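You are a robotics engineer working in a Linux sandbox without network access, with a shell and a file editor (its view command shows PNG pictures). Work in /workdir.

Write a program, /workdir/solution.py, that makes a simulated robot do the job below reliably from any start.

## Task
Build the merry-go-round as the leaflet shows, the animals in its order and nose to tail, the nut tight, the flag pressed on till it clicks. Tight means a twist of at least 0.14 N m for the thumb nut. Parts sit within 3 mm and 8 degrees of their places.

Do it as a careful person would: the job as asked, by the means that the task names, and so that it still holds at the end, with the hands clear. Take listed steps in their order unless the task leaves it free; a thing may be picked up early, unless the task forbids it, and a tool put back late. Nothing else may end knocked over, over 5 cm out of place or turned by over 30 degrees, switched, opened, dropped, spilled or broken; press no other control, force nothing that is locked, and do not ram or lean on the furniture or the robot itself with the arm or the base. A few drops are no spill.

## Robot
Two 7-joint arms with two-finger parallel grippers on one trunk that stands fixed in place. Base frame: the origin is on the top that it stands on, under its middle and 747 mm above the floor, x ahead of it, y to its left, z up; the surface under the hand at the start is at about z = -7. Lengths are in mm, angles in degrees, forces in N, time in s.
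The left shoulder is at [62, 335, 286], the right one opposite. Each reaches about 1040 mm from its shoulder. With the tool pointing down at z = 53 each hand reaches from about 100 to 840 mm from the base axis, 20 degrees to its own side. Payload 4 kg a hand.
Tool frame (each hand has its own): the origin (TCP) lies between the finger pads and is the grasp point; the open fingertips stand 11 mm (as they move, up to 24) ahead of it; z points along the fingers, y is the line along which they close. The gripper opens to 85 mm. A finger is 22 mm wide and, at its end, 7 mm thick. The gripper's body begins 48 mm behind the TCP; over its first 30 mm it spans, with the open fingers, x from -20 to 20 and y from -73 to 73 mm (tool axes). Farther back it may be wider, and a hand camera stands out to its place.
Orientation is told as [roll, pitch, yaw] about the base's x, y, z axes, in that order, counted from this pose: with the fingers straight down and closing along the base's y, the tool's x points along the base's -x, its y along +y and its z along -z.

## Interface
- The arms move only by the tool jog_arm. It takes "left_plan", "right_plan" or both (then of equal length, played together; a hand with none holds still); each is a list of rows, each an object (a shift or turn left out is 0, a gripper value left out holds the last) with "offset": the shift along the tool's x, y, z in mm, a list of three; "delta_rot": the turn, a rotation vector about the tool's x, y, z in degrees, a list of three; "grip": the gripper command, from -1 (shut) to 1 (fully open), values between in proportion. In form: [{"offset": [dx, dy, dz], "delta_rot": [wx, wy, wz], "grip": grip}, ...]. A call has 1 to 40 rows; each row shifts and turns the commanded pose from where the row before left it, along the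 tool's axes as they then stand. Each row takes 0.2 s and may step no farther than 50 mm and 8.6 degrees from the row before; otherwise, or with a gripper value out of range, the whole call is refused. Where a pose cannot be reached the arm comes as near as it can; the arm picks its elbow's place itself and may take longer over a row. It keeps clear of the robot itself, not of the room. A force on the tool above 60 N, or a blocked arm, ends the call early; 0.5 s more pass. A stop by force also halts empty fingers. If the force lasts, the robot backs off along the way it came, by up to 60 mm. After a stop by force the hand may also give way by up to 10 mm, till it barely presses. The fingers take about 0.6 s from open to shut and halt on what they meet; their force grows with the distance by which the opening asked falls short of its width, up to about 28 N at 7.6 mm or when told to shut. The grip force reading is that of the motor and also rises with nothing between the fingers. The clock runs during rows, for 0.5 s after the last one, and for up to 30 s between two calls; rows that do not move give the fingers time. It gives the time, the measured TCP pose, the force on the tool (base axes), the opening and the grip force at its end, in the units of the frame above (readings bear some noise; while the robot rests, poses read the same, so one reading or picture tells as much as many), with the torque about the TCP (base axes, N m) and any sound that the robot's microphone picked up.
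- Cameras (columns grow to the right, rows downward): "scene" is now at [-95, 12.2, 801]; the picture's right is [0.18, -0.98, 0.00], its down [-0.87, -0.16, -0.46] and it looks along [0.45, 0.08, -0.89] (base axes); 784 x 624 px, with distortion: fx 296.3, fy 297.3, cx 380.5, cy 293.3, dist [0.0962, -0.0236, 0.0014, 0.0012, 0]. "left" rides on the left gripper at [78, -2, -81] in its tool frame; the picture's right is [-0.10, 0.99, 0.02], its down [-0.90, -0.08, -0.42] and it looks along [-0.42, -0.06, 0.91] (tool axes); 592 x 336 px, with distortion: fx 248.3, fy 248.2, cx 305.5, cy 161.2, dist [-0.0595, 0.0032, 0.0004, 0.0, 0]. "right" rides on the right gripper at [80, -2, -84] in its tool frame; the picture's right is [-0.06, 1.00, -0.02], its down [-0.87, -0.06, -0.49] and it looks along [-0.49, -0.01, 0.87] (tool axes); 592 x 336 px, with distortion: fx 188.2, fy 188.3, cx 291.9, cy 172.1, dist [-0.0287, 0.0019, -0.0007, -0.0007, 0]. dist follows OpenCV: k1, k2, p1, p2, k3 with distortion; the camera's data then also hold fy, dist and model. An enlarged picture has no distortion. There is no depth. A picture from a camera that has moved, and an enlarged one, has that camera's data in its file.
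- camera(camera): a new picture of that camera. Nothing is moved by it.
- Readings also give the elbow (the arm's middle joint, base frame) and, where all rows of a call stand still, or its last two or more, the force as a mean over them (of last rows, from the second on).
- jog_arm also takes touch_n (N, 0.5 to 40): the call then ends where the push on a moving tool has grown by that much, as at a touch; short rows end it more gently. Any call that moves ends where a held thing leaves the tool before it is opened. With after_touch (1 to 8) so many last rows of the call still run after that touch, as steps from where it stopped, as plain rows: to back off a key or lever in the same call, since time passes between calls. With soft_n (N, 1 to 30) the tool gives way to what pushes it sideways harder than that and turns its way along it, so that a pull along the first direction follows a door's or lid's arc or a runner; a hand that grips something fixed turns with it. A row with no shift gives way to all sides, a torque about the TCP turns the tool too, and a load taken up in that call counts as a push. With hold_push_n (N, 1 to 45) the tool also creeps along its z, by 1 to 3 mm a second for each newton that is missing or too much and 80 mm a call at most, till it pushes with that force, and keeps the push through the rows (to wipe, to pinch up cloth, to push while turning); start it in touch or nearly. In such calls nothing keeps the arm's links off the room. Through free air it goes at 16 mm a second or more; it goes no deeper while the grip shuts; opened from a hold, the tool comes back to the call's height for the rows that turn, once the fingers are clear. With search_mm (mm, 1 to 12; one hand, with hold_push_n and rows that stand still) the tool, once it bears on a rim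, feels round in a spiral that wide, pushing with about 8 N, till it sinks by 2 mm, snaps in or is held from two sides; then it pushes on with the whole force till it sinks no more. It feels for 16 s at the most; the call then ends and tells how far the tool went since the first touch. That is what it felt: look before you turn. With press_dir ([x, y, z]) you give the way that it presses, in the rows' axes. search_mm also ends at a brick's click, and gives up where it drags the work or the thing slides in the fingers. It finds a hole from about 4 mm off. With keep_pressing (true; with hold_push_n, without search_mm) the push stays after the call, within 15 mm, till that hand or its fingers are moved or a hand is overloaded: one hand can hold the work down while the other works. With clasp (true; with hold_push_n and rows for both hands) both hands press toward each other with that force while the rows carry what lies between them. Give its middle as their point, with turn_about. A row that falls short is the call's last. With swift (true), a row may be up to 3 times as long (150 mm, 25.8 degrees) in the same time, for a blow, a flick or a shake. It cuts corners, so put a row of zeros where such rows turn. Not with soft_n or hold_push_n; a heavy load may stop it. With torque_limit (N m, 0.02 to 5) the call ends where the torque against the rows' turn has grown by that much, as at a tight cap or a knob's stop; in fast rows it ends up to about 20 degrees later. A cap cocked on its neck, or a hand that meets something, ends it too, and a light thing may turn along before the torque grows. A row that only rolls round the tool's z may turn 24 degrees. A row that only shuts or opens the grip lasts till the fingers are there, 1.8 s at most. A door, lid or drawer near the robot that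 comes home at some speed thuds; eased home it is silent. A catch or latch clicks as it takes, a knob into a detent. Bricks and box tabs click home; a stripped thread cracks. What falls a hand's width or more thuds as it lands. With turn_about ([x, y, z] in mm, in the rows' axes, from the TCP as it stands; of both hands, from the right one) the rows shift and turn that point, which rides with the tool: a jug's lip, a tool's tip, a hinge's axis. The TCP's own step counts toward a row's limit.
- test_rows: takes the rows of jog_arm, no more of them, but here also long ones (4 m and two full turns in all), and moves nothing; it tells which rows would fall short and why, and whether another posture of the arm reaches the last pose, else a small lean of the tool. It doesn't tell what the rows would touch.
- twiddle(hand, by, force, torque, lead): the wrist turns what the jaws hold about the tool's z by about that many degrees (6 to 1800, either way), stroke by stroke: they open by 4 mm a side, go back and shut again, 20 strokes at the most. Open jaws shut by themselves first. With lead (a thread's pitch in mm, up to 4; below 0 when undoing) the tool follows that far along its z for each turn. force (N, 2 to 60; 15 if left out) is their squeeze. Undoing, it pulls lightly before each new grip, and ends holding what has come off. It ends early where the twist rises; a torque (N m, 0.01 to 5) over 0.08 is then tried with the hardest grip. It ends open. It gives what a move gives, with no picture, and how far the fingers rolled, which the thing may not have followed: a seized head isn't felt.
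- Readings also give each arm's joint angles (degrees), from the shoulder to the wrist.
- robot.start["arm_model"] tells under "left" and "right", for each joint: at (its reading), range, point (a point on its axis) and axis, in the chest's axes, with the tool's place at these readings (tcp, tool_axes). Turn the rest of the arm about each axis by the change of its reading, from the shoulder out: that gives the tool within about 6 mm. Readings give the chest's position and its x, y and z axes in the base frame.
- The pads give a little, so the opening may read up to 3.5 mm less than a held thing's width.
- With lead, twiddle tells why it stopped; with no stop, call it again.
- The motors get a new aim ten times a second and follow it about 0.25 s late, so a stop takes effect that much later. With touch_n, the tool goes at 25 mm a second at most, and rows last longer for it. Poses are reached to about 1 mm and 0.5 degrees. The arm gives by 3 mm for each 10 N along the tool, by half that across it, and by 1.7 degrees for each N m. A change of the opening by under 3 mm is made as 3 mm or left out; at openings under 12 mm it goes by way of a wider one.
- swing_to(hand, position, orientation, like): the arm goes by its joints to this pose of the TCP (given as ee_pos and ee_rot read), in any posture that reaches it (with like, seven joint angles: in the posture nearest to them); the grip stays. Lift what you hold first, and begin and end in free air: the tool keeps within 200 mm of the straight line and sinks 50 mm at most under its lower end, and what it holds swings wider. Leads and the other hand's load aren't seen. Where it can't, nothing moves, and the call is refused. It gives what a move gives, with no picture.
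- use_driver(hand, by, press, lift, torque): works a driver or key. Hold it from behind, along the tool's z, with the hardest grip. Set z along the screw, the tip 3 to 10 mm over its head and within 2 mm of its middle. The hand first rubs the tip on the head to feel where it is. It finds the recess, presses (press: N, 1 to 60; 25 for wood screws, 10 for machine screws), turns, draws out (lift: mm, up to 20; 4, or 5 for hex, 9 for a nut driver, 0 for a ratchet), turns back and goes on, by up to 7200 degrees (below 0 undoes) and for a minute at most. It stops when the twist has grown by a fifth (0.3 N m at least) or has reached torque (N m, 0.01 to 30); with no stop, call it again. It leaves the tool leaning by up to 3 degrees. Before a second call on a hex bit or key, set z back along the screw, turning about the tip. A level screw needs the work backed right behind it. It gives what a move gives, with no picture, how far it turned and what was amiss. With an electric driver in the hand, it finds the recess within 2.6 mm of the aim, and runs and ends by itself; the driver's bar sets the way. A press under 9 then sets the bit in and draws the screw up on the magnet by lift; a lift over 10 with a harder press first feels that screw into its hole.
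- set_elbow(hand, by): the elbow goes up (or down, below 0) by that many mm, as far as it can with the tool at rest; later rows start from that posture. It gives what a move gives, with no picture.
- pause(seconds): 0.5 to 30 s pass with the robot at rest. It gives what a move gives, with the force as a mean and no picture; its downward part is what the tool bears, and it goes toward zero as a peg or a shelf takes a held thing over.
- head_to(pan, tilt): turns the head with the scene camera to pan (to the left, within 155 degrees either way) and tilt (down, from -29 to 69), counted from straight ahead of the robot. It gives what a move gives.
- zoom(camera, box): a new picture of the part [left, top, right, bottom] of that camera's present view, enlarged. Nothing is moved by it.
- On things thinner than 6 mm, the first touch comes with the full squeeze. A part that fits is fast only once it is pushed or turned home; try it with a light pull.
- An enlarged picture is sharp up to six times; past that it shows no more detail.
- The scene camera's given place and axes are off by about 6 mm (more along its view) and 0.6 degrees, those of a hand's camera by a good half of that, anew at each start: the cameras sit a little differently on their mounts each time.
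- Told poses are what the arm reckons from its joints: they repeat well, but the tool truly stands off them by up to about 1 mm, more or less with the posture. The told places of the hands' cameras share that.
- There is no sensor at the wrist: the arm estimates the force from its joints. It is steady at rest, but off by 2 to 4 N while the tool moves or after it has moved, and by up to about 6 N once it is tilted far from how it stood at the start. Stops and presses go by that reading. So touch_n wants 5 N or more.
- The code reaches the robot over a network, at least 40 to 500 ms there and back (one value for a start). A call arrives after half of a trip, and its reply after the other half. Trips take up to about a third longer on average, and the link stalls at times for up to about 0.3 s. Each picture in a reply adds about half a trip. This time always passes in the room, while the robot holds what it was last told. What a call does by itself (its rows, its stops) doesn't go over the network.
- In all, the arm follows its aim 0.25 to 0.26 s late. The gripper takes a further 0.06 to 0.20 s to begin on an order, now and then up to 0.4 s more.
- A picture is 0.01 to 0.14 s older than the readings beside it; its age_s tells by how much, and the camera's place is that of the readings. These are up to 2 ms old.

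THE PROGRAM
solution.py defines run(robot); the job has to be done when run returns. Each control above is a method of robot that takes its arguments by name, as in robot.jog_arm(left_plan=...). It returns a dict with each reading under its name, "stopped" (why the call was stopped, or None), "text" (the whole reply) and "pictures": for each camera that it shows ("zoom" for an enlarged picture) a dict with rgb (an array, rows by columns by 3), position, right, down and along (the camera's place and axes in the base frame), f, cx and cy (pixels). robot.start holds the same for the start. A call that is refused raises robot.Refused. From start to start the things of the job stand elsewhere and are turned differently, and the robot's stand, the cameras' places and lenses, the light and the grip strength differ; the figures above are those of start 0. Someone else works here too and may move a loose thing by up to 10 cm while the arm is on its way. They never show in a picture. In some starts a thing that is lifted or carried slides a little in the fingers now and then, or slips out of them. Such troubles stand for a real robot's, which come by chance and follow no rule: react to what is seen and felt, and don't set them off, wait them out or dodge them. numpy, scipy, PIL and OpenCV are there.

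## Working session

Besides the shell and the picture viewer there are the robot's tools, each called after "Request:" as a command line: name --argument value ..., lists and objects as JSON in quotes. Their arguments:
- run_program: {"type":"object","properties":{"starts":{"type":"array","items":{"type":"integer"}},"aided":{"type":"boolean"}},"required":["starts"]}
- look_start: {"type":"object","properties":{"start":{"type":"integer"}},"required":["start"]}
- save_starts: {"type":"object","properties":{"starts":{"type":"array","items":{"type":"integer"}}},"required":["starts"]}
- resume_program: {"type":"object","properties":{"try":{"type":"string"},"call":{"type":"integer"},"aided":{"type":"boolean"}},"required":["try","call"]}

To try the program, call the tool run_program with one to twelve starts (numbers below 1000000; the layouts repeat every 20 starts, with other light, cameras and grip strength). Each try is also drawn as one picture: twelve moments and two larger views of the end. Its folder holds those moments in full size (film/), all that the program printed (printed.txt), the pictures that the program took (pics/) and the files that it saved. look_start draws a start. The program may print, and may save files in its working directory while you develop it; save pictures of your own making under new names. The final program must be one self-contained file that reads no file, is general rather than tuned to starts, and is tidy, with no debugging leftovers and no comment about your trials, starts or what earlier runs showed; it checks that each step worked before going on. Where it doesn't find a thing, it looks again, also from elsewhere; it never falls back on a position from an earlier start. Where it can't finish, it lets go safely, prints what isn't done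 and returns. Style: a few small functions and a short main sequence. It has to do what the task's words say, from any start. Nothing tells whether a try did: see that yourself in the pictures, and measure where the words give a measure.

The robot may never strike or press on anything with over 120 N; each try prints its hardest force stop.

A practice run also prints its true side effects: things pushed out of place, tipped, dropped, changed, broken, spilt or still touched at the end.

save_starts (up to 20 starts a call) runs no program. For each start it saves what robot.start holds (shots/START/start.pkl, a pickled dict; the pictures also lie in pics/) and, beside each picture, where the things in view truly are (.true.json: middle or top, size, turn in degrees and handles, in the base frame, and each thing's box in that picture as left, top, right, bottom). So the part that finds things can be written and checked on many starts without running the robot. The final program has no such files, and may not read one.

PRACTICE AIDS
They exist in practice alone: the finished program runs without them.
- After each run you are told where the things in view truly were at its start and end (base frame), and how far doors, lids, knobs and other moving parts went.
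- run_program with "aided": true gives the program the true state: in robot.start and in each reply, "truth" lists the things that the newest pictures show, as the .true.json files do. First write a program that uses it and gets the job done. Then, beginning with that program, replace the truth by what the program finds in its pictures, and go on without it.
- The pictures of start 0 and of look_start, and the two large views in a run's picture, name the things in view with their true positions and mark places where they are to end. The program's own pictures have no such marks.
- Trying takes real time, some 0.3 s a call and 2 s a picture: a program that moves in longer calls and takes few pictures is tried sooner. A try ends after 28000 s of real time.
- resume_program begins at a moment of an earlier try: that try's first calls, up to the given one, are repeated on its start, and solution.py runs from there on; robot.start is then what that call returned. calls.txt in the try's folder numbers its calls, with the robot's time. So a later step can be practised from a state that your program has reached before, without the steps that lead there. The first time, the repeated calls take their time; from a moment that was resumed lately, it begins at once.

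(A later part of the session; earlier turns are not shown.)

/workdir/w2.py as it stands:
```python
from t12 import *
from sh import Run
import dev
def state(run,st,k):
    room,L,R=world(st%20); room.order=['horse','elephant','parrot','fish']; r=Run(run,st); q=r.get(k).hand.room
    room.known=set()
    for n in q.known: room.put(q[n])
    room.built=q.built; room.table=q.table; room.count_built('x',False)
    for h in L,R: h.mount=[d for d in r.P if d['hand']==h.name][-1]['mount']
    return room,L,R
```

```bash
cd /workdir && cp -r src src_bak_ctx11 && cat src/a_pose.py src/e_room.py src/f_hand.py
```

```text
"""Builds the merry-go-round from its leaflet.

Every thing has a small solid model. Colour tells where to look for it, its edges in enlarged
pictures give its pose, and the same model keeps the hands clear of it.
Poses are 4 x 4 matrices; lengths are in mm, angles in degrees.
"""
from contextlib import contextmanager, suppress
from copy import copy
from functools import lru_cache
from itertools import product
from math import remainder
from operator import itemgetter

import cv2
import numpy as np
from numpy.linalg import inv, norm
from scipy.optimize import least_squares, linear_sum_assignment
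from scipy.spatial.transform import Rotation


class Trouble(Exception):
    """A step did not work out."""


# ---------------------------------------------------------------- poses and arm kinematics

def shift(x=0.0, y=0.0, z=0.0):
    pose = np.eye(4)
    pose[:3, 3] = x, y, z
    return pose


def turn(axes, degrees):
    pose = np.eye(4)
    pose[:3, :3] = Rotation.from_euler(axes, degrees, degrees=True).as_matrix()
    return pose


def orbit(point, degrees):
    """A turn round the upright line through a point."""
    return shift(*point) @ turn('z', degrees) @ inv(shift(*point))


def from_vector(six):
    """The pose for a shift and a rotation vector."""
    pose = shift(*six[:3])
    pose[:3, :3] = cv2.Rodrigues(np.radians(six[3:6]))[0]
    return pose


def to_vector(pose):
    return np.r_[pose[:3, 3], Rotation.from_matrix(pose[:3, :3]).as_rotvec(degrees=True)]


def apply(pose, points):
    return np.asarray(points) @ pose[:3, :3].T + pose[:3, 3]


def unit(vectors):
    return vectors / (norm(vectors, axis=-1, keepdims=True) + 1e-9)


def bearing(vector):
    return np.degrees(np.arctan2(vector[1], vector[0]))


def tilt(pose):
    return np.degrees(np.arccos(np.clip(pose[2, 2], -1, 1)))


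def level(pose):
    return shift(*pose[:3, 3]) @ turn('z', bearing(pose[:, 0]))


def scaled(pose, scale):
    return shift(*pose[:3, 3] * (scale - 1)) @ pose


def tool_at(point, yaw, lean):
    """A tool pose with the fingers down, leaning towards its camera (or away, below 0)."""
    return shift(*point) @ turn('yz', [180 - lean, yaw])


UPPER_ARM, FOREARM, WRIST = 420.8, 314.3, 309.5


def forward(shoulder, q):
    """The tool pose for six joint angles, with the elbow straight above the arm."""
    return (shift(*shoulder) @ turn('ZY', q[:2]) @ shift(z=UPPER_ARM) @ turn('y', q[2])
            @ shift(z=FOREARM) @ turn('ZYZ', q[3:]) @ shift(z=WRIST) @ turn('z', 180))


def posture(shoulder, pose):
    """The six joint angles that give a tool pose."""
    wrist = apply(pose, [0, 0, -WRIST]) - shoulder
    span = np.clip(norm(wrist), 150, 730)
    bend = np.arccos((span ** 2 - UPPER_ARM ** 2 - FOREARM ** 2) / (2 * UPPER_ARM * FOREARM))
    pitch = np.degrees(np.arccos(unit(wrist)[2]) - np.arcsin(FOREARM * np.sin(bend) / span))
    pan, bend = bearing(wrist), np.degrees(bend)
    rest = turn('ZY', [pan, pitch + bend]).T[:3, :3] @ pose[:3, :3] * [-1, -1, 1]
    return np.array([pan, pitch, bend, bearing(rest[:, 2]), tilt(rest), bearing(rest[2] * [-1, 1, 1])])


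def cheapest(options, surcharge):
    """The item of (cost, item) pairs that costs least with its surcharge; None if all cost infinitely much."""
    best = np.inf, None
    for cost, item in sorted(options, key=itemgetter(0)):
        if cost < best[0] - 0.3:
            best = min(best, (cost + surcharge(item), item), key=itemgetter(0))
    return best[1]


# ---------------------------------------------------------------- the room

HEIGHTS = {'base': 0, 'collar': 20, 'deck': 30, 'column': 58, 'roof': 102, 'nut': 134, 'flag': 150}
ROD_TIP = 161


def plane(height):
    """A grid of points over the table."""
    return np.mgrid[-40:640:2.0, -700:720:2.0, :1].transpose(3, 1, 2, 0)[0] + [0, 0, height]


class Room:
    """What is known about the table and the things on it."""

    def __init__(self):
        self.things = {name: Thing(name) for name in SHAPES}
        self.known, self.built, self.order = set(), ['base'], list(ANIMALS)
        self.table, self.sides, self.growths = -5.0, (-460, 460), (0.93, 1, 1.07)
        self.clicked, self.setbacks = False, 0
        arm = [Solid(rectangle(0, 50, -20, 400)), block(112, 112, 30, shift(z=10))]
        mast = [Solid(rectangle(0, 60, -20, 900)), block(145, 110, 80, shift(12, 0, 170))]
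        self.fixtures = [Thing('arm', 1, shift(60, y), arm) for y in (-330, 330)] + [Thing('mast', 1, shift(), mast)]

    def __getitem__(self, name):
        return self.things[name]

    @property
    def anchor(self):
        """The topmost of the large discs on the rod: it shows where the merry-go-round stands."""
        return self[[name for name in self.built if name in ('base', 'deck', 'roof')][-1]]

    def whim(self):
        """A random cost that grows with each setback, so that a step is tried in other ways."""
        return self.setbacks * np.random.random()

    def others(self, *names):
        """All that is known but the named things; the animals that are built in count as a part of the deck."""
        names += tuple(name for name in self.built if name in ANIMALS)
        return [self[name] for name in SHAPES if name in self.known and name not in names] + self.fixtures

    def count_built(self, name, built):
        self.built = [part for part in self.built if part != name] + [name] * built
        riders = [SHAPES[animal][0].at(slot) for animal, slot in zip(self.order, DECK_SLOTS) if animal in self.built]
        self.things['deck'] = Thing('deck', self['deck'].scale, self['deck'].pose, SHAPES['deck'] + riders)

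    @contextmanager
    def without(self, names):
        known, self.known = self.known, self.known - set(names)
        yield
        self.known = known

    def gap(self, thing, *ignored):
        """How far a thing is from the nearest other one, up to 30 mm."""
        return min(other.distance(thing.points, 30).min(initial=30) for other in self.others(thing.name, *ignored))

    def put(self, thing):
        self.things[thing.name] = thing
        self.known.add(thing.name)

    def move_built(self, motion):
        for name in self.built:
            self.put(self[name].at(motion @ self[name].pose))

    def note(self, thing):
        """Takes over a new sighting; what is built moves as one."""
        if thing.name == self.anchor.name and self.anchor.pose is not None:
            thing = thing.at(max(thing.alike(), key=lambda pose: pose[:3, 0] @ self.anchor.pose[:3, 0]))
            self.move_built(level(thing.pose) @ inv(level(self.anchor.pose)))
        self.put(thing)

    def measure(self, base):
        """Takes the table's height and extent and the size of the kit from the base."""
        self.table, self.growths = base.pose[2, 3], (1,)
        self.sides = min(-460, base.pose[1, 3] - 620), max(460, base.pose[1, 3] + 560)
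        self.note(base)
        for name in SHAPES.keys() - {'leaflet'}:
            self[name].scale = base.scale

    def note_tub(self, hand):
        """Makes an obstacle of the blue tub that stands behind the parts, and of all that is behind it."""
        picture = hand.picture(blinds=hand.blinds(hand.pose) + [self['leaflet'].points])
        grid = plane(self.table + 100)
        blue = sample(likeness(picture.rgb, 'base') * picture.clear, picture.project(grid)) > 0.6
        blobs = cv2.connectedComponents(cv2.medianBlur(np.uint8(blue & (grid[..., 1] > self['base'].middle[1] + 190)), 3))[1]
        points = grid[(blobs > 0) & (np.bincount(blobs.ravel())[blobs] > 600)]
        if len(points):
            hull = cv2.convexHull(np.float32(points[:, None, :2] + [(-13, -13), (-13, 13), (250, 0)]).reshape(-1, 2))
            outline = cv2.approxPolyDP(hull, 3, True)[:, 0] @ [1, 1j]
            self.fixtures.append(Thing('tub', 1, shift(z=self.table + 100), [slab(outline, 100)]))

    def seat(self, name):
        """The pose of a part in the finished merry-go-round."""
        scale = self['base'].scale
        if name in ANIMALS:
            return level(self['deck'].pose) @ scaled(DECK_SLOTS[self.order.index(name)], scale)
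        return shift(*self.anchor.pose[:3, 3]) @ shift(z=(HEIGHTS[name] - HEIGHTS[self.anchor.name]) * scale)

    def ground(self, point, name):
        """The height of the top on which a thing would rest at a point."""
        plumb = np.r_[point[:2], self.table] + np.c_[50:-0.1:-0.2] * [0, 0, 1]
        inside = plumb[:, 2] < self.table + 0.1
        for top in self.others(name):
            if top.name in ('rack', 'base', 'deck', 'roof') and name not in ('rack', 'base', 'leaflet'):
                inside |= top.distance(plumb, 1) < 0.1
        return self[name].pose[2, 3] if name in self.built[1:] else plumb[inside.argmax(), 2]

    def settled(self, thing, eye):
        """A sighting rid of a tilt too slight to be seen, and drawn out of its ground along the line of sight."""
        if thing.name in RINGS:
            thing = thing.at(thing.alike()[0])
        if tilt(thing.pose) * thing.size.max() < 190:
            thing = thing.at(level(thing.pose)).centred(thing.middle)
        bottom, sight = thing.pose[2, 3] if tilt(thing.pose) < 10 else thing.points[:, 2].min(), unit(eye - thing.middle)
        sunk = (self.ground(thing.middle, thing.name) - bottom) / sight[2]
        return thing.centred(thing.middle + sight * sunk * (0 < sunk < 9 and thing.name not in ('leaflet', *self.built)))

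    def spots(self, picture, name):
        """The likeliest places of a thing by its colour, leaving out what is known to be something else."""
        hue, radius, place = PATCHES[name]
        grid = plane(self.table + place[2])
        like = sample(likeness(picture.rgb, name) * picture.clear, picture.project(grid))
        patch = cv2.GaussianBlur(like, (0, 0), radius / 4) - cv2.GaussianBlur(like, (0, 0), radius * 0.8)
        peaks = (patch == cv2.dilate(patch, np.ones((radius, radius)))) & (patch > 0.05)
        last = self['rack' if name in ANIMALS and self[name].pose is None else name]
        away = 0 if last.pose is None else np.minimum(last.distance(grid[peaks], 200), 200)
        spots = grid[peaks][np.argsort(-patch[peaks] / (away + 100))]
        rays = spots[:, None] + unit(picture.eye - spots)[:, None] * np.c_[-30:400:5]
        mimics = [other for other in self.others(name, 'rack') if other.name not in PATCHES or other.name == 'leaflet'
                  or other.name != 'horse' and np.cos(np.radians(PATCHES[other.name][0] - (hue or 0))) > 0.85]
        return spots[np.all([other.distance(rays, 5).min(1, initial=9) > 3 for other in mimics], axis=0)]

    def guesses(self, picture, name, spot, rises=(0,)):
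        """A thing in each pose in which it might show its colour at a spot, or higher up on the line of sight."""
        sight = picture.eye - spot
        grounds = {self.ground(spot + sight * rise / sight[2], name) for rise in rises}
        for way, ground, growth in product(self[name].resting_ways(), grounds, self.growths if name == 'base' else [1]):
            patch = apply(way, np.multiply(PATCHES[name][2], self[name].scale))
            place = spot + sight * (ground + patch[2] - spot[2]) / sight[2]
            yield self[name].at(shift(*(place - patch)) @ way, growth)


# ---------------------------------------------------------------- the hands

def fingertip(opening):
    """How far the fingertips stand ahead of the tool's origin."""
    return np.interp(opening, [0, 30, 50, 70, 85], [24.5, 23.5, 21, 16.5, 11.5])


def spaced(start, end, spacing):
    return np.linspace(start, end, int(np.max(np.abs(np.subtract(end, start))) / spacing) + 2)


@lru_cache(None)
def gripper(opening):
    """Points that fill the gripper, piece by piece, from cross-sections (z, x from and to, y from and to)."""
    tip, half = fingertip(opening), opening / 2
    finger = [(tip, -11, 11, half, half + 7), (tip - 7, -11, 11, half, half + 13.5), (tip - 37, -11, 11, half, half + 14),
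              (tip - 44, -19.5, 19.5, half + 4, 35 + opening * 0.4), (tip - 93, -19.5, 19.5, 8, 65 + opening / 11)]
    body = [(-48, -30, 30, 0, 20), (-78, -38, 38, 0, 38), (-84, -55, 40, 0, 30), (-125, -55, 45, 0, 38),
            (-140, -46, 75, 0, 46), (-350, -46, 55, 0, 46)]
    camera = [(-80, 66, 98, 0, 16), (-112, 40, 98, 0, 16)]
    pieces = []
    for part, side in product((finger, body, camera), (-1, 1)):
        for near, far in zip(part, part[1:]):
            gap = 4 + (tip - near[0]) / 14
            pieces.append(np.array([(x, y * side, z) for z, *sides in spaced(near, far, gap)
                                    for x, y in product(spaced(*sides[:2], gap), spaced(*sides[2:], gap))]))
    return pieces


class Hand:
    """An arm with its gripper and camera. The pose of a held thing is kept in the tool's frame."""

    def __init__(self, robot, room, name):
        self.robot, self.room, self.name, self.side = robot, room, name, 1 if name == 'left' else -1
        self.shoulder = np.array([60, 330 * self.side, 286])
        self.limits = np.array([[-99 + 14 * self.side, -40, 20, -72, 18, -186], [99 + 14 * self.side, 110, 141, 72, 112, 186]])
        self.parking = tool_at((400, 370 * self.side, 350), 180, 0)
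        self.held = self.partner = None
        self.read(robot.start)
        self.lens = robot.camera(camera=name)['pictures'][name]
        camera = shift(*self.lens['position'])
        camera[:3, :3] = np.c_[self.lens['right'], self.lens['down'], self.lens['along']]
        self.mount, self.grey = inv(self.pose) @ from_vector(to_vector(camera)), 1

    def read(self, reply):
        place, angles = reply[self.name + '_ee_pos'], reply[self.name + '_ee_rot']
        self.pose = shift(*place) @ turn('xyz', angles) @ turn('y', 180)
        self.opening, self.joints, self.elbow = (reply[f'{self.name}_{key}'] for key in ('gripper_width', 'joint angles', 'elbow'))

    @property
    def down(self):
        return (-self.pose[2, :3]).tolist()

    def call(self, control, **arguments):
        try:
            reply = control(**arguments)
        except self.robot.Refused as refusal:
            raise Trouble(f'the robot refused: {refusal}') from None
        self.read(reply)
        self.room.clicked |= any(sound in reply['text'].partition('heard')[2] for sound in ('snap', 'click'))
        if self.held and ('left the tool' in reply['text'] or self.opening < 4):
            lost, self.held = self.held, None
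            self.room[lost.name].pose = self.pose @ lost.pose
            raise Trouble(f'the {lost.name} slipped out of the fingers')
        return reply

    def jog(self, rows, **options):
        return self.call(self.robot.jog_arm, **{self.name + '_plan': rows}, **options)

    def open(self, opening):
        self.held = None
        self.jog([{'grip': float(opening / 42.5 - 1)}])

    def follow(self, poses, step, **options):
        """Goes through poses in rows of at most step mm; tells whether a touch that it felt for ended that."""
        rows = []
        for start, end in zip([self.pose, *poses], poses):
            way = to_vector(inv(start) @ end)
            stops = [from_vector(way * share) for share in spaced(0, 1, 1 / max(norm(way[:3]) / step, norm(way[3:]) / 8, 0.5))]
            rows += [to_vector(inv(a) @ b).tolist() for a, b in zip(stops, stops[1:])]
        for first in range(0, len(rows), 40):
            reply = self.jog([{'offset': row[:3], 'delta_rot': row[3:]} for row in rows[first:first + 40]], **options)
            if reply['stopped'] and not options and 'left the tool' not in reply['text']:
                raise Trouble(f'the {self.name} hand was stopped on its way')
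            if reply['stopped']:
                return True
        return False

    def miss(self, pose):
        return norm(to_vector(inv(self.pose) @ pose))

    def move(self, pose, step=12, within=0.3):
        """Goes straight to a pose through free air."""
        for _ in range(3):
            if self.miss(pose) > within:
                self.follow([pose], step)
        if self.miss(pose) > 3:
            raise Trouble(f'the {self.name} hand fell short of its aim')

    def feel(self, pose, step):
        """Goes slowly towards a pose; tells whether it touched something."""
        return self.follow([pose], step, touch_n=7)

    def sink(self, pose):
        """Goes down to a pose in steps. The joints stick a little, so each step takes out only part of the error."""
        for height in np.linspace(self.pose[2, 3], pose[2, 3], 7)[1:]:
            self.follow([shift(*(pose - self.pose)[:2, 3] / 3, height - self.pose[2, 3]) @ self.pose], 3)

    def rise(self):
        self.follow([shift(z=370 - self.pose[2, 3]) @ self.pose], 40)

    def raise_elbow(self):
        """Brings the elbow back up: it drifts aside as the tool turns, and must stay off the walls."""
        drift = abs(np.sin(np.radians(self.joints[1])) * self.joints[2])
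        if drift > (5 if abs(np.subtract(self.room.sides, self.elbow[1])).min() < 150 else 13):
            self.call(self.robot.set_elbow, hand=self.name, by=150)

    def swing(self, pose):
        """Goes to a pose by the joints, into the posture that the plans count on."""
        like = np.insert(posture(self.shoulder, pose) * [-self.side, 1, 1, self.side, 1, self.side], 2, 0)
        angles = Rotation.from_matrix((pose @ turn('y', 180))[:3, :3]).as_euler('xyz', degrees=True)
        self.call(self.robot.swing_to, hand=self.name, position=pose[:3, 3].tolist(), orientation=angles.tolist(),
                  like=like.tolist())

    def strain(self, poses, slack=0):
        """How near poses bring the joints to their ends; infinite if the arm cannot pass through them."""
        joints = np.unwrap([posture(self.shoulder, pose) for pose in poses], period=360, axis=0)
        joints[:, 5] -= 360 * round((joints[:, 5].min() + joints[:, 5].max()) / 720)
        spare = np.minimum(joints - self.limits[0], self.limits[1] - joints).min(0)
        if spare.min() < -slack or abs(np.diff(joints, axis=0)).max(initial=0) > 120:
            return np.inf
        return np.exp(-spare / 12).sum()

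    def crowding(self, poses, opening, margin=0):
        """How near the hand comes to things at some poses; infinite if it would not clear them."""
        own = np.concatenate(gripper(round(opening)))[::5 if margin else 1]
        load = self.held.points if self.held else own[:0]
        need = margin + 0.8 + np.r_[(fingertip(opening) - own[:, 2]) / 22, [0] * len(load)]
        points = np.array([apply(pose, np.r_[own, load]) for pose in poses])
        y, z = points[..., 1], points[..., 2]
        walls = np.minimum(y - self.room.sides[0], self.room.sides[1] - y) + np.r_[[margin] * len(own), [99] * len(load)]
        parked = self.partner.parking[:3, 3]
        gaps = [walls, z - self.room.table, np.maximum(self.side * (y - parked[1]) - 60, parked[2] - 30 - z)]
        gaps += [thing.distance(points, 25 + margin) for thing in self.room.others()]
        tightness = np.array([(gap / need).min() for gap in gaps])
        return np.inf if tightness.min() < 1 else (tightness ** -2).sum()

    def clear_way(self, goal):
        """The lowest clear path to a goal: straight up, across by the joints and straight down."""
        def rises(pose, margin):
            for height in 0, 15, 30, 60, 100, 140, 180, 230, 290:
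                above = shift(z=height) @ pose
                if self.strain([pose, above], 5) + self.crowding([above], self.opening, margin) < np.inf:
                    yield height, posture(self.shoulder, above)

        for margin in 25 if self.held else 10, 6, 0.5:
            ends = product(rises(self.pose, margin), rises(goal, margin))
            for (_, start), (_, end) in sorted(ends, key=lambda pair: pair[0][0] + pair[1][0]):
                start[5] += 360 * round((self.joints[6] * self.side - start[5]) / 360)  # the wrist may be past half a turn
                path = [forward(self.shoulder, joints) for joints in spaced(start, end, 2.2)]
                if self.crowding(path, self.opening, margin - 0.5) < np.inf:
                    return path

    def travel(self, goal, within=2):
        """Goes to a pose by a way that is clear of all that is known, with the other hand out of the way."""
        if self.miss(goal) < 5:
            return self.move(goal, within=within)
        if goal is not self.parking:
            self.partner.travel(self.partner.parking)
        path = self.clear_way(goal)
        if path is None or self.joints[5] < 0:  # the plans do not hold for a wrist that has flipped over
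            self.rise()
            self.swing(self.parking)
            path = self.clear_way(goal)
        if path is None:
            raise Trouble(f'the {self.name} hand has no clear way')
        self.move(path[0], within=2)
        poses = path[3:-1:3] + path[-1:]
        for first in range(0, len(poses), 6):
            self.follow(poses[first:first + 6], 40)
            self.raise_elbow()
        self.move(goal, within=within)

    def blinds(self, pose, with_held=True, depth=83):
        """The front pieces of the gripper at a pose, and what it holds, as clouds of points."""
        pieces = [piece for piece in gripper(round(self.opening)) if piece[:, 2].min() > -depth]
        return [apply(pose, piece) for piece in pieces + ([self.held.points] if self.held and with_held else [])]

    def picture(self, point=None, radius=0, blinds=None):
        """A picture of the camera's whole view, or of what lies within a radius of a point."""
        size = np.array(self.lens['rgb'].shape[1::-1])
        middle = half = size / 2
        if point is not None:
            local = apply(inv(self.pose @ self.mount), point)
            ray = np.clip(local[:2] / max(local[2], 1), -2, 2)
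            ray *= np.polyval([self.lens['dist'][1], self.lens['dist'][0], 1], ray @ ray)
            half = size * np.clip(radius * self.lens['f'] / max(local[2], 1) / size[1], 1 / 12, 1 / 2)
            middle = np.clip(ray * self.lens['f'] + [self.lens['cx'], self.lens['cy']], half, size - half)
        box = [round(edge) for edge in np.r_[middle - half, middle + half]]
        data = self.robot.zoom(camera=self.name, box=box)['pictures']['zoom']
        return Picture(self, data, self.pose, blinds or self.blinds(self.pose))

    def balance(self):
        """Takes the bare table in front of the robot as light grey."""
        picture = self.picture()
        pixels = picture.project(plane(0)[50:110, 200:500])
        self.grey = np.median(sample(picture.rgb, pixels)[sample(picture.clear, pixels) > 0.9], axis=0) / 1.35

    def portrait(self, thing, blinds=None):
        return self.picture(thing.middle, thing.size.max() / 2 + 18, blinds)
```

```bash
cd /workdir && cat src/g_find.py; cat lg.sh
```

```text
# ---------------------------------------------------------------- finding things

def lookouts(hand, ahead):
    """Tool poses from which the camera looks over the table, or ahead at the leaflet."""
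    if ahead:
        return [tool_at((270, y * hand.side, 410), 0, lean) @ shift(*-hand.mount[:3, 3])
                for y, lean in product((10, 110, -70), (17, 35))]
    places = (400, 370, 180, 0), (330, 330, 180, 10), (410, 120, 180, 0), (400, 220, 130, 10), (330, 300, 250, 0)
    return [tool_at((x, y * hand.side, 350), yaw * hand.side, lean) for x, y, yaw, lean in places]


def post(hand):
    """A parking pose from which the camera looks across at the merry-go-round."""
    aside = np.array([110, 300 * hand.side, 0])
    return tool_at(hand.room['base'].middle + aside + [0, 0, 230], bearing(-aside), 30)


def spot(hand, overview, name):
    """Enlarges the likeliest places of a thing in an overview, and notes it if one of them shows it."""
    room, found = hand.room, []
    hunches = [list(room.guesses(overview, name, place, (0, 20, 40))) for place in room.spots(overview, name)[:4]]
    if name in HEIGHTS and room[name].pose is not None:  # it may have slipped down the rod
        hunches.append([room[name].at(room.seat(name) @ turn('z', bearing(room[name].pose[:, 0])))])
    for guesses in hunches:
        reach = max(14, PATCHES[name][1] * 0.8)
        picture = hand.picture(np.mean([guess.middle for guess in guesses], 0), room[name].size.max() / 2 + reach + 8)
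        seen = recognise(picture, guesses, reach, room.others(name))
        found += [(score, thing) for score, thing in seen if name == 'leaflet' or picture.tint(thing) > 0.15]
        if any(score > SURE for score, _ in found):
            break
    if found:
        room.note(room.settled(max(found, key=itemgetter(0))[1], overview.eye))


def search(hand, *names, skip=0):
    """Finds things anywhere on the table: from where the hands are, then from one lookout after another."""
    room, hands, ahead = hand.room, (hand, hand.partner), 'leaflet' in names
    room.known -= set(names)
    stations = [(each, each.pose) for each in hands if not ahead]
    stations += [(each, pose) for each in hands for pose in lookouts(each, ahead)]
    for each, pose in stations[skip:] + stations[:skip]:
        each.travel(pose)
        if not each.held and pose[2, 3] > 240:
            each.open(85)
        overview = each.picture()
        for name in names:
            if name not in room.known:
                spot(each, overview, name)
        if room.known.issuperset(names):
            return
    raise Trouble('not found: ' + ', '.join(set(names) - room.known))


def go_to_see(hand, thing, options):
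    """Goes to that one of some (cost, tool pose) options that suits best for a picture of a thing."""
    def surcharge(pose):
        cost = hand.strain([pose, shift(z=100) @ pose]) + hand.room.whim()
        if cost < np.inf:
            cost += hand.crowding([pose], hand.opening, 5 if hand.held else 25)
        if cost < np.inf:
            view = Picture(hand, hand.lens, pose, hand.blinds(pose))
            cost += 4 - 4 * view.share(thing, hand.room.others(thing.name))
            if thing.name in ANIMALS:  # seen edge on, head and tail look much the same
                cost += 5 * max(0, 0.3 - abs(unit(view.eye - thing.middle) @ thing.pose[:3, 1]))
        return cost
    pose = cheapest(options, surcharge)
    if pose is None:
        raise Trouble(f'there is no view of the {thing.name}')
    hand.travel(pose)


def viewpoints(hand, thing, earlier, aside=0, leans=(-50, -27, 0, 15, 30)):
    """Costs and tool poses that aim the camera at a thing, or aside of it; cheap if unlike earlier pictures."""
    now = posture(hand.shoulder, hand.pose)
    for yaw, lean, farther in product(range(0, 360, 20), leans, (0, 60, 130)):
        tool = tool_at((0, 0, 0), yaw, lean)
        eye, sight = (tool @ hand.mount)[:3, 3], (tool @ hand.mount)[:3, :3] @ unit([aside, 0, 1])
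        pose = shift(*(thing.middle - sight * (215 + thing.size.max() / 3 + farther) - eye)) @ tool
        alike = sum(6 * max(0, 0.6 - norm(sight - unit(thing.middle - picture.eye))) + 0.4 * pose[:3, 1] @ picture.tool[:3, 1]
                    for picture in earlier)
        yield alike + farther / 120 + abs(lean - 8) / 70 + abs(posture(hand.shoulder, pose) - now).max() / 200, pose


def look(hand, name, earlier, *style):
    """A picture of a thing from a new side, and its likeliest poses; if it is gone, it is found anew."""
    room, earlier = hand.room, list(earlier)
    for skip in 0, 0, 2, 4:
        if name not in room.known:
            search(hand, name, skip=skip)
        thing = room[name]
        go_to_see(hand, thing, viewpoints(hand, thing, earlier, *style))
        picture = hand.portrait(thing)
        patch = apply(thing.pose, np.multiply(PATCHES[name][2], thing.scale))
        found = recognise(picture, [thing, *room.guesses(picture, name, patch)], 14, room.others(name))
        if found:
            room.note(found[0][1])
            return picture, [thing for _, thing in found]
        earlier.append(picture)
        room.known.discard(name)
    raise Trouble(f'the {name} cannot be made out')


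def locate(hand, name):
    """Measures the pose of a thing from two sides."""
    room, views = hand.room, []
    for _ in range(5):
        views.insert(0, look(hand, name, [picture for picture, _ in views]))
        for view in views[1:]:
            pictures, found = zip(view, views[0])
            eyes = [picture.eye for picture in pictures]
            middle = crossing(eyes, [things[0].middle for things in found])
            _, thing = max((fit(guess.centred(middle), pictures, (3, 3, 3, 8, 8, 8), 2.5, room.others(name))
                            for things in found for guess in things[:2]), key=itemgetter(0))
            if min(picture.score(thing, room.others(name)) for picture in pictures) > SEEN - 0.05:
                return room.note(room.settled(thing, np.mean(eyes, 0)))
    raise Trouble(f'the views of the {name} do not agree')


def glance(hand, thing, spread):
    """Corrects the pose of a thing from where the hand is; tells whether it is still about there, or hidden."""
    def merit(pair):
        return pair[0] - abs(bearing((inv(thing.pose) @ pair[1].pose)[:, 0])) / 2000

    picture, others = hand.portrait(thing), hand.room.others(thing.name)
    spin = 180 // len(thing.alike()) if thing.name == 'deck' else 0
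    slid = sorted((picture.slide(thing.at(thing.pose @ turn('z', yaw)), 6, 1.5) for yaw in range(-spin, spin + 1, 3)), key=merit)
    score, seen = max((fit(guess, [picture], spread, 2, others) for _, guess in [(0, thing)] + slid[-3:]), key=merit)
    if score > SEEN - 0.1:
        hand.room.note(seen)
    return score > SEEN - 0.1 or picture.share(thing, others) < 0.35


def calibrate(hand, size_spread):
    """Finds how the camera truly sits on the hand, from views of the base that have to agree."""
    room, told, matches = hand.room, hand.mount, []

    def change(values):
        hand.mount = told @ from_vector(values)
        return room['base'].at(shift(*values[6:9]) @ level(room['base'].pose), 1 + values[9])

    for style in list(product((-0.6, 0.6), ((0, 15), (-50, -40)))) * 6:
        before = room['base']
        picture, _ = look(hand, 'base', [match[0] for match in matches], *style)
        if norm((room['base'].middle - before.middle)[:2]) > 20:
            matches = []
        matches += picture.match(room['base'], 0.7)
        if len(matches) == 8:
            base = solve(change, (3, 3, 5, 0.35, 0.35, 0.35, 20, 20, 20, size_spread), matches)
            if min(match[0].score(base) for match in matches) > SEEN - 0.1:
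                return room.measure(base)
            matches, hand.mount = matches[4:], told
    raise Trouble(f'the views of the {hand.name} camera do not agree')


ICONS = (110.5, 0, 257), (190.5, 0, 257), (-129.5, 0, 172), (-49.5, 0, 172)  # of the leaflet's four animal steps


def read_leaflet(hand):
    """The animals in the order in which the leaflet's steps show them."""
    for pose in lookouts(hand, True):
        hand.travel(pose)
        spot(hand, hand.picture(), 'leaflet')
        shares = []
        for icon in apply(hand.room['leaflet'].pose @ SHEET, ICONS):
            picture = hand.picture(icon, 30)
            pixels = picture.project(icon) + np.mgrid[-9:10, -9:10].T * picture.focal / norm(icon - picture.eye)
            shares.append([0 if name == 'horse' else likeness(sample(picture.rgb, pixels), name, 45).mean() for name in ANIMALS])
        steps, animals = linear_sum_assignment(shares, maximize=True)
        if sorted(np.array(shares)[steps, animals])[1] > 0.05:
            return [ANIMALS[k] for k in animals]
    raise Trouble('the leaflet cannot be read')
cat $(ls -d runs/${1:+$(printf %03d $1)}*${2:+_start$2} | tail -1)/log.txt | sed "s/\([^ ]\)  */\1 /g; s/\[ /[/g; s/ \]/]/g; s/jog_arm //; s/'//g; s/hold_push_n, search_mm, press_dir/search/; s/the [a-z]* tool went since the first touch/went/; s/stopped in row [0-9]* ([a-z]* hand)//; s/; the commanded pose is now the measured one//; s/it sank and bears again, or is held from two sides/SANK/; s/\. / /g; s/\.\]/]/g" | grep -v "${X:-look \|set_elbow\|swing_to\|spot }" | cut -c1-260
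```

```bash
cd /workdir && tail -12 runs/041_start38/log.txt | cut -c1-420; tail -6 runs/041_start38/joints.txt
```

```text
54  look base (20, 0) p8 0.86 [272.7  45.7  66.5] y10 t0.3 err[ 2.7 -1.3 -2.5] y-91 t0
57  look base (-20, -40) p9 0.89 [269.5  45.8  65.5] y7 t0.3 err[-0.5 -1.2 -3.5] y-91 t0
61  look base (0, 0) p10 0.85 [266.4  48.9  77.9] y7 t0.2 err[-3.6  1.9  8.9] y-91 t0
66  look base (-80, -40) p11 0.86 [273.2  44.3  79.1] y15 t0.1 err[ 3.2 -2.7 10.1] y-91 t0
75  look base (-160, 0) p12 0.87 [268.8  55.6  81. ] y16 t0.1 err[-1.2  8.6 12. ] y-91 t0
82    #52 set_elbow ['by'] [133.5 -74.3 311.2] F [ 2.7 -0.7  2.3] w 85.1 
83    #53 jog_arm [] [126.7 -78.2 307.5] F [1.9 0.1 2.9] w 85.1 the right upper arm leant on something, up to 23 N stops so far: 1 stopped in row 3 (right hand): the arm was blocked (upper arm on something outside); the commanded pose is now the measured one
83   travel TROUBLE the right hand was stopped on its way
83  look TROUBLE the right hand was stopped on its way
83 calibrate TROUBLE the right hand was stopped on its way
83 PRINT Stopped: the right hand was stopped on its way.
83 END cpu 2 pics 13 calls 53
47 75 r jog 2 [240 167 214] [ 81  34  20  77 -12  70 -40] [101 -92 631]
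49 77 r jog 6 [230  63 272] [ 67  16  12  95 -16  67  -6] [ 110 -221  689]
50 79 r jog 6 [188 -19 306] [ 58  -1  11 113 -24  64  28] [  59 -341  705]
51 81 r jog 6 [133 -74 311] [ 62 -20  17 130 -29  56  57] [  -3 -462  680]
52 82 r set 0 [133 -74 311] [ 62 -20  17 130 -29  56  57] [  -2 -461  681]
53 83 r jog 4 [126 -78 307] [ 62 -22  17 133 -29  53  59] [  -8 -475  675]
```

View /workdir/runs/041_start38/film.png

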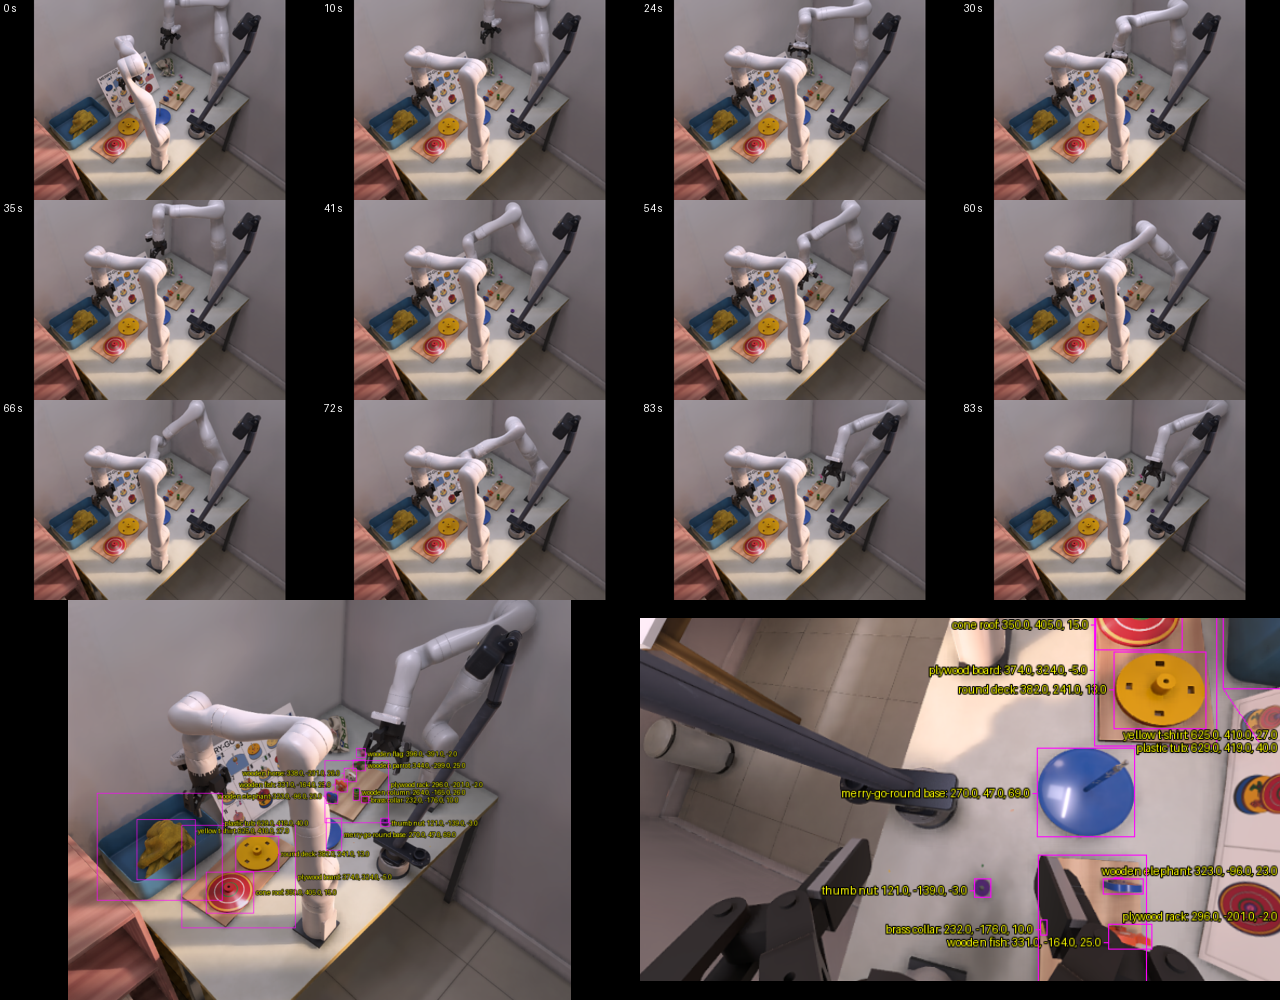

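```bash
cd /workdir && cat st6.py; python st6.py 40 41 2>&1 | tail -30; ls runs/041_start38 runs/041_start38/film; ls shots | head -50
```

```text
import re,glob,sys,numpy as np
for f in sum([sorted(glob.glob(f'runs/{int(r):03d}_start*/joints.txt')) for r in sys.argv[1:]],[]):
    by=float(re.search(r'calibrate right.*?\[\s*\S+\s+(\S+)',open(f.replace('joints','log')).read())[1]); out=''
    for h,wall in ('r',min(-460,by-620)),('l',max(460,by+560)):
        A=np.array([list(map(int,re.findall(r'-?\d+',l))) for l in open(f) if l.split()[2]==h][2:])
        out+=f" {h} q6min {A[:,11].min()} q5 {abs(A[:,10]).max()} wall {abs(A[:,14]-wall).min():.0f} ex {A[:,13].min()}"
    print(f.split('/')[1],out)
040_start18  r q6min 33 q5 53 wall 178 ex 78 l q6min 37 q5 59 wall 94 ex 91
040_start22  r q6min 31 q5 39 wall 208 ex -36 l q6min 41 q5 41 wall 76 ex 57
040_start23  r q6min 19 q5 51 wall 141 ex -38 l q6min 37 q5 45 wall 178 ex 57
040_start24  r q6min 33 q5 68 wall 176 ex 60 l q6min 42 q5 49 wall 106 ex 91
040_start25  r q6min 33 q5 46 wall 134 ex 51 l q6min 43 q5 38 wall 210 ex 20
040_start26  r q6min 32 q5 46 wall 158 ex 65 l q6min 35 q5 33 wall 311 ex 94
040_start27  r q6min 30 q5 57 wall 245 ex 33 l q6min 39 q5 59 wall 115 ex 64
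040_start28  r q6min 30 q5 73 wall 169 ex 82 l q6min 31 q5 43 wall 82 ex 93
040_start6  r q6min 41 q5 39 wall 145 ex 75 l q6min 42 q5 43 wall 253 ex -4
040_start9  r q6min 11 q5 50 wall 139 ex 50 l q6min 43 q5 52 wall 203 ex -31
041_start29  r q6min 11 q5 55 wall 144 ex 46 l q6min 41 q5 42 wall 210 ex 46
041_start30  r q6min 22 q5 68 wall 127 ex 74 l q6min 44 q5 56 wall 173 ex 93
041_start31  r q6min 25 q5 56 wall 219 ex 21 l q6min 33 q5 47 wall 68 ex 93
041_start32  r q6min 19 q5 50 wall 135 ex 54 l q6min 42 q5 40 wall 223 ex 62
041_start33  r q6min 21 q5 74 wall 126 ex 60 l q6min 37 q5 51 wall 187 ex 56
041_start34  r q6min 40 q5 48 wall 166 ex 22 l q6min 43 q5 48 wall 234 ex 91
041_start35  r q6min 24 q5 70 wall 123 ex 76 l q6min 34 q5 52 wall 183 ex 94
041_start36  r q6min 25 q5 58 wall 187 ex 29 l q6min 30 q5 42 wall 191 ex 58
041_start37  r q6min 31 q5 69 wall 146 ex 90 l q6min 36 q5 51 wall 230 ex 17
Traceback (most recent call last):
  File "/workdir/st6.py", line 3, in <module>
    by=float(re.search(r'calibrate right.*?\[\s*\S+\s+(\S+)',open(f.replace('joints','log')).read())[1]); out=''
             ~~~~~~~~~~~~~~~~~~~~~~~~~~~~~~~~~~~~~~~~~~~~~~~~~~~~~~~~~~~~~~~~~~~~~~~~~~~~~~~~~~~~~~~^^^
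TypeError: 'NoneType' object is not subscriptable
runs/041_start38:
calls.txt
film
film.png
joints.txt
log.pkl
log.txt
pics
printed.txt
solution.py

runs/041_start38/film:
00_0s.png
01_10s.png
02_24s.png
03_30s.png
04_35s.png
05_41s.png
06_54s.png
07_60s.png
08_66s.png
09_72s.png
10_83s.png
11_83s.png
0
1
10
11
12
13
14
15
16
17
18
19
2
20
21
22
23
24
25
26
27
28
29
3
30
31
32
33
34
35
36
37
38
39
4
5
6
7
8
9
```

```bash
cd /workdir; bash lg.sh 41 39 | sed -n '1,200p' | tail -42 | head -24; cat t42.py
```

```text
609 drag elephant False (99, 15)
609 drag elephant False (-110, 30)
609 PRINT Trying again: the elephant cannot be taken as it lies.
651 locate elephant p86 0.86 [344.9 -279.4 28] y172 t0.0 err[0.9 -0.4 -0] y172 t0
651 is_seated elephant False [-207.7 -41.8 -23.6 0 0 82.1]
651 drag elephant False (-120, 15)
651 drag elephant False (-110, 30)
651 PRINT Trying again: the elephant cannot be taken as it lies.
693 locate elephant p88 0.87 [344.8 -279.3 28] y172 t0.0 err[0.8 -0.3 -0] y172 t0
693 is_seated elephant False [-207.6 -41.7 -23.6 0 0 82.2]
710 locate nut p90 0.88 [334.8 -231.4 3] y160 t0.0 err[0.8 -0.4 0] y-23 t0
710 drag elephant False (-59, -27)
710 drag elephant False (-110, 30)
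710 PRINT Trying again: the elephant cannot be taken as it lies.
751 locate elephant p92 0.86 [344.6 -279.5 28] y172 t0.0 err[0.6 -0.5 0] y172 t0
751 is_seated elephant False [-207.8 -41.5 -23.5 0 0 82.3]
760 locate nut p94 0.92 [334.1 -231.5 3] y-166 t0.0 err[0.1 -0.5 0] y-23 t0
760 drag elephant False (-40, 15)
760 drag elephant False (-110, 30)
760 PRINT Trying again: the elephant cannot be taken as it lies.
809 locate elephant p96 0.82 [344.8 -279.6 28] y172 t0.0 err[0.8 -0.6 -0] y172 t0
809 is_seated elephant False [-207.9 -41.6 -23.6 0 0 82.1]
809 drag elephant False (120, 0)
809 drag elephant False (-110, 30)
from w2 import *
run,st,k=map(int,sys.argv[1:4]); n=sys.argv[4]
room,L,R=state(run,st,k)
G=drag.__globals__; G['pick']=lambda h,n,p,*a:print('PICK',h.name,yl(p),a); G['place']=lambda h,holder,g,o:print('PLACE',holder,g[:3,3],tilt(g),bearing(g[:,2]))
G['stroke']=lambda h,P,n:print('STROKE',h.name,yl(P[0]),yl(P[-1]),posture(h.shoulder,P[-1])); G['locate']=lambda *a:print('locate')
t0=time.time(); print(carry(R,n),time.time()-t0)
```

```bash
cd /workdir && bash lg.sh 41 36 | sed -n '28,120p' | cut -c1-200
```

```text
426 check_hold p65 own0.89 both0.88>0.88/2/10 fix0.92[3.7 -7.3 1.3] d[-0.2 -0.5 1.7 -0.4 -0.3 0.2] [311.7 65.4 181.6] y-180 t0.4 err[-0.3 -0.6 0.6] y90 t0
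426 glance base True p68 0.00 d[0 0 0] y0.0
444 #228 [touch_n] [317.9 69.3 157.9] F [1.7 -1.9 1] w 28.8 : TOUCH
446 #229 [hold_push_n, press_dir] [318 69.3 157.9] F [1 -0.7 8.3] w 28.8 
457 #230 [search] [316.5 68.5 80.8] F [0.9 -2.2 0.2] w 28.8 went: [-1.6, -0.9, -76.9]
461 #231 [touch_n] [316.9 68.1 56.2] F [0.5 -1.4 0.9] w 28.8 : TOUCH
461 lower deck True (36, -34) short 1.3
464 place base
490 locate deck p70 0.87 [311 64.8 34.1] y180 t0.0 err[-1 -0.2 1.1] y90 t0
490 glance base True p71 0.76 d[-1.9 -1.5 0] y0.0
490 is_seated deck True [1.7 1.4 2 0 0 -0.2]
540 locate TROUBLE the views of the horse do not agree
540 is_seated TROUBLE the views of the horse do not agree
540 PRINT Trying again: the views of the horse do not agree.
572 locate horse p79 0.83 [386.3 -176.7 25.3] y4 t0.0 err[-0.7 1.3 0.3] y4 t0
572 is_seated horse False [241.3 124.2 -25.8 0 0 94.1]
617 glance horse True p80 0.90 d[-0.2 -2.2 -0.2] y3.7
624 #297 [touch_n] [403.7 -177.7 44.1] F [0.7 0.3 1.9] w 16.0 
625 pick horse (4, -22) w9.6 [9.4 -0.2 24]
630 glance deck True p81 0.88 d[-0.4 -1.9 0] y-90.3
637 check_hold p82 own0.86 both0.74>0.74/2/10 fix0.91[-3.4 -4.3 0.2] d[-0.4 -0.9 0.9 0.5 0.4 0.7] [311 12.9 81.7] y0 t0.5 err[-1 -2.1 0.7] y-1 t0
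637 glance deck True p85 0.84 d[0 -0.4 0] y-90.3
656 #318 [touch_n] [329.3 16.3 67.9] F [0.9 0 3.5] w 9.6 : TOUCH
656 lower horse True (0, -21) short -1.4
658 place deck
688 locate horse p88 0.86 [312 16.5 51.2] y-1 t0.0 err[0 -0.5 0.2] y-1 t0
688 glance deck True p89 0.76 d[0.3 2.1 0] y-90.1
688 is_seated horse True [0.7 0.7 0.1 0 0 -0.9]
714 locate elephant p92 0.70 [377.6 -111.4 24.3] y-175 t0.0 err[-2.4 -0.4 2.3] y-176 t0
714 is_seated elephant False [-175.6 -20.6 -24.4 0 0 94.8]
754 glance elephant True p93 0.91 d[1.1 -1 -0.7] y-176.2
760 #358 [touch_n] [371.1 -112.7 42.8] F [0.2 -0.3 1.1] w 24.0 
762 pick elephant (3, 0) w9.6 [-7.5 -0.1 19.5]
773 glance rack True p94 0.95 d[1.4 -0.9 0] y3.5
780 check_hold p95 own0.69 both0.39>0.46/2/19 fix0.86[-3 -3.6 0] d[-0.7 0.4 -14.6 0.3 1 0.6] [387.1 -177.5 36.5] y4 t0.9 err[-0.9 -0.5 -13.5] y3 t1
780 glance rack True p98 0.82 d[-0.4 -0.7 0] y3.6
803 #386 [touch_n] [395.4 -176.9 43.7] F [0.5 -0.1 5.1] w 9.6 
803 lower elephant False (-176, -1) short -11.7
808 glance rack True p99 0.95 d[0.3 0.2 0] y3.6
813 check_hold p100 own0.80 both0.21>0.56/2/19 fix0.85[-3 -3.6 -0] d[-12.7 0.4 12.1 0.2 22 0.1] [382 -177.7 61] y4 t22.0 err[-6 0.3 -4] y3 t1
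813 glance rack True p103 0.87 d[0 -0 0] y3.6
825 travel TROUBLE the right hand has no clear way
825 place TROUBLE the right hand has no clear way
825 PRINT Trying again: the right hand has no clear way.
849 #412 [touch_n] [375.3 -112.3 54.7] F [0.4 0.4 1.9] w 9.6 : TOUCH
849 lower elephant True (3, -23) short 3.0
886 locate elephant p110 0.74 [427.6 -116.6 19.7] y-24 t137.8 err[-1.4 -1.6 -0.3] y-23 t138
886 is_seated elephant False [-180.3 -54.2 1.7 87.5 -120.1 46.5]
904 glance elephant True p111 0.92 d[0.1 -0.8 -0] y-23.2
910 #437 [touch_n] [436 -121.3 29.4] F [-0.5 -1.1 -0.2] w 24.3 
912 pick elephant (-13, -5) w9.6 [8.1 -0.3 10.9]
932 glance rack True p112 0.85 d[-0.8 4.6 0] y4.1
939 check_hold p113 own0.52 both0.36>0.68/2/10 fix0.86[-3 -3.6 -0] d[1.5 0.6 0.8 0.1 -0.4 -0.1] [336.7 -121.1 53.8] y-28 t79.3 err[-0.3 0.9 0.8] y-26 t79
939 glance rack True p116 0.91 d[1.5 -1.9 0] y3.8
956 #463 [touch_n] [342.7 -127.8 37.7] F [2.1 -1.4 1.7] w 9.6 : TOUCH
956 lower elephant True (153, 55) short 3.4
959 place rack
978 locate elephant p118 0.68 [337.2 -126.8 25.1] y-11 t80.0 err[-1.8 -0.8 1.1] y-26 t79
978 is_seated elephant False [-199.4 6.3 -10.7 -79.8 -46.6 -92.3]
1003 locate column p121 0.82 [308.9 -160.4 25.2] y-101 t0.0 err[-2.1 -0.4 0.2] y-40 t0
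1028 glance deck True p122 0.79 d[0.5 -1.1 0] y-89.8
1036 #492 [touch_n] [352.1 104.5 58] F [0.3 -0.7 1.2] w 0.0 
1040 #493 [touch_n] [351.9 104.9 50.9] F [-0.2 -2.3 2.2] w 0.0 : TOUCH
1048 #494 [hold_push_n, press_dir] [313 5.2 50.5] F [2.2 -2.2 6.4] w 0.0 
1051 stroke deck right (20, 0) (-115, 0) 11
1070 locate deck p124 0.83 [310.1 65.4 49.6] y140 t0.0 err[-0.9 0.4 16.6] y-40 t0
1086 glance elephant True p125 0.87 d[1.7 0.1 -0.2] y-10.2
1093 #517 [touch_n] [322.9 -118.2 42.1] F [-0.8 -0.7 -1.1] w 24.0 
1094 pick elephant (154, -34) w9.6 [5.4 -0.1 24.7]
1106 glance deck True p126 0.83 d[0.6 1.7 0] y140.4
1113 check_hold p127 own0.87 both0.86>0.86/2/10 fix0.89[-2.3 0.2 -0.1] d[-1.4 1.2 -0.6 -0.3 0.3 0.6] [281.5 29.9 76.3] y-39 t0.6 err[-0.5 1.9 0.3] y-39 t1
1113 glance deck True p130 0.80 d[0.4 -0.6 0] y140.2
1132 #541 [touch_n] [292.2 17.1 68.2] F [0.1 -2.5 4] w 9.6 : TOUCH
1132 lower elephant True (139, 46) short -0.8
1135 place deck
1182 locate elephant p134 0.65 [280.8 27.3 48.6] y-39 t0.0 err[-1.2 0.3 0.6] y-40 t0
1182 glance deck True p135 0.80 d[-1.2 -0.3 0] y139.9
1182 is_seated elephant True [0.5 0 0.9 0 0 1]
1230 locate parrot p139 0.76 [389 -245.2 27] y-175 t0.0 err[-2 0.8 3] y-176 t0
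1230 is_seated parrot False [-187.9 -211.9 -22.3 0 0 134.6]
1265 glance deck True p140 0.81 d[-0.7 -1.1 0] y139.8
1274 #591 [touch_n] [367.6 69.3 58] F [0 0.9 1.4] w 0.0 
1277 #592 [touch_n] [367.3 70.6 51.3] F [-0.7 -0.4 1.8] w 0.0 : TOUCH
1283 #593 [hold_push_n, press_dir] [305.1 123.6 50.6] F [2.1 -2.3 5.4] w 0.0 
1286 stroke deck right (-120, 0) (-30, 0) 8
1316 locate deck p143 0.79 [310.3 64.9 49.8] y-132 t0.0 err[-0.7 0.9 16.8] y47 t0
1342 glance parrot True p144 0.92 d[1.1 -2.5 -0.8] y-175.7
1349 #625 [touch_n] [407.1 -247.1 45.1] F [1.8 0.2 3.2] w 24.0 
1350 pick parrot (4, -22) w9.6 [8.5 0.4 24]
1358 glance deck True p145 0.84 d[-1 -2.3 0] y-132.5
1368 check_hold p146 own0.64 both0.38>0.42/2/19 fix0.78[-4 -3.8 -0.3] d[-6.3 0.9 -16 0.1 6.6 -0.3] [346.9 95.4 63.8] y137 t6.7 err[1.9 -3.6 -14.2] y137 t0
1368 glance deck True p149 0.73 d[0.3 -0.1 0] y-132.8
1396 #652 [touch_n] [356.3 86.8 75] F [0.1 -2 4.9] w 9.6 : TOUCH
```

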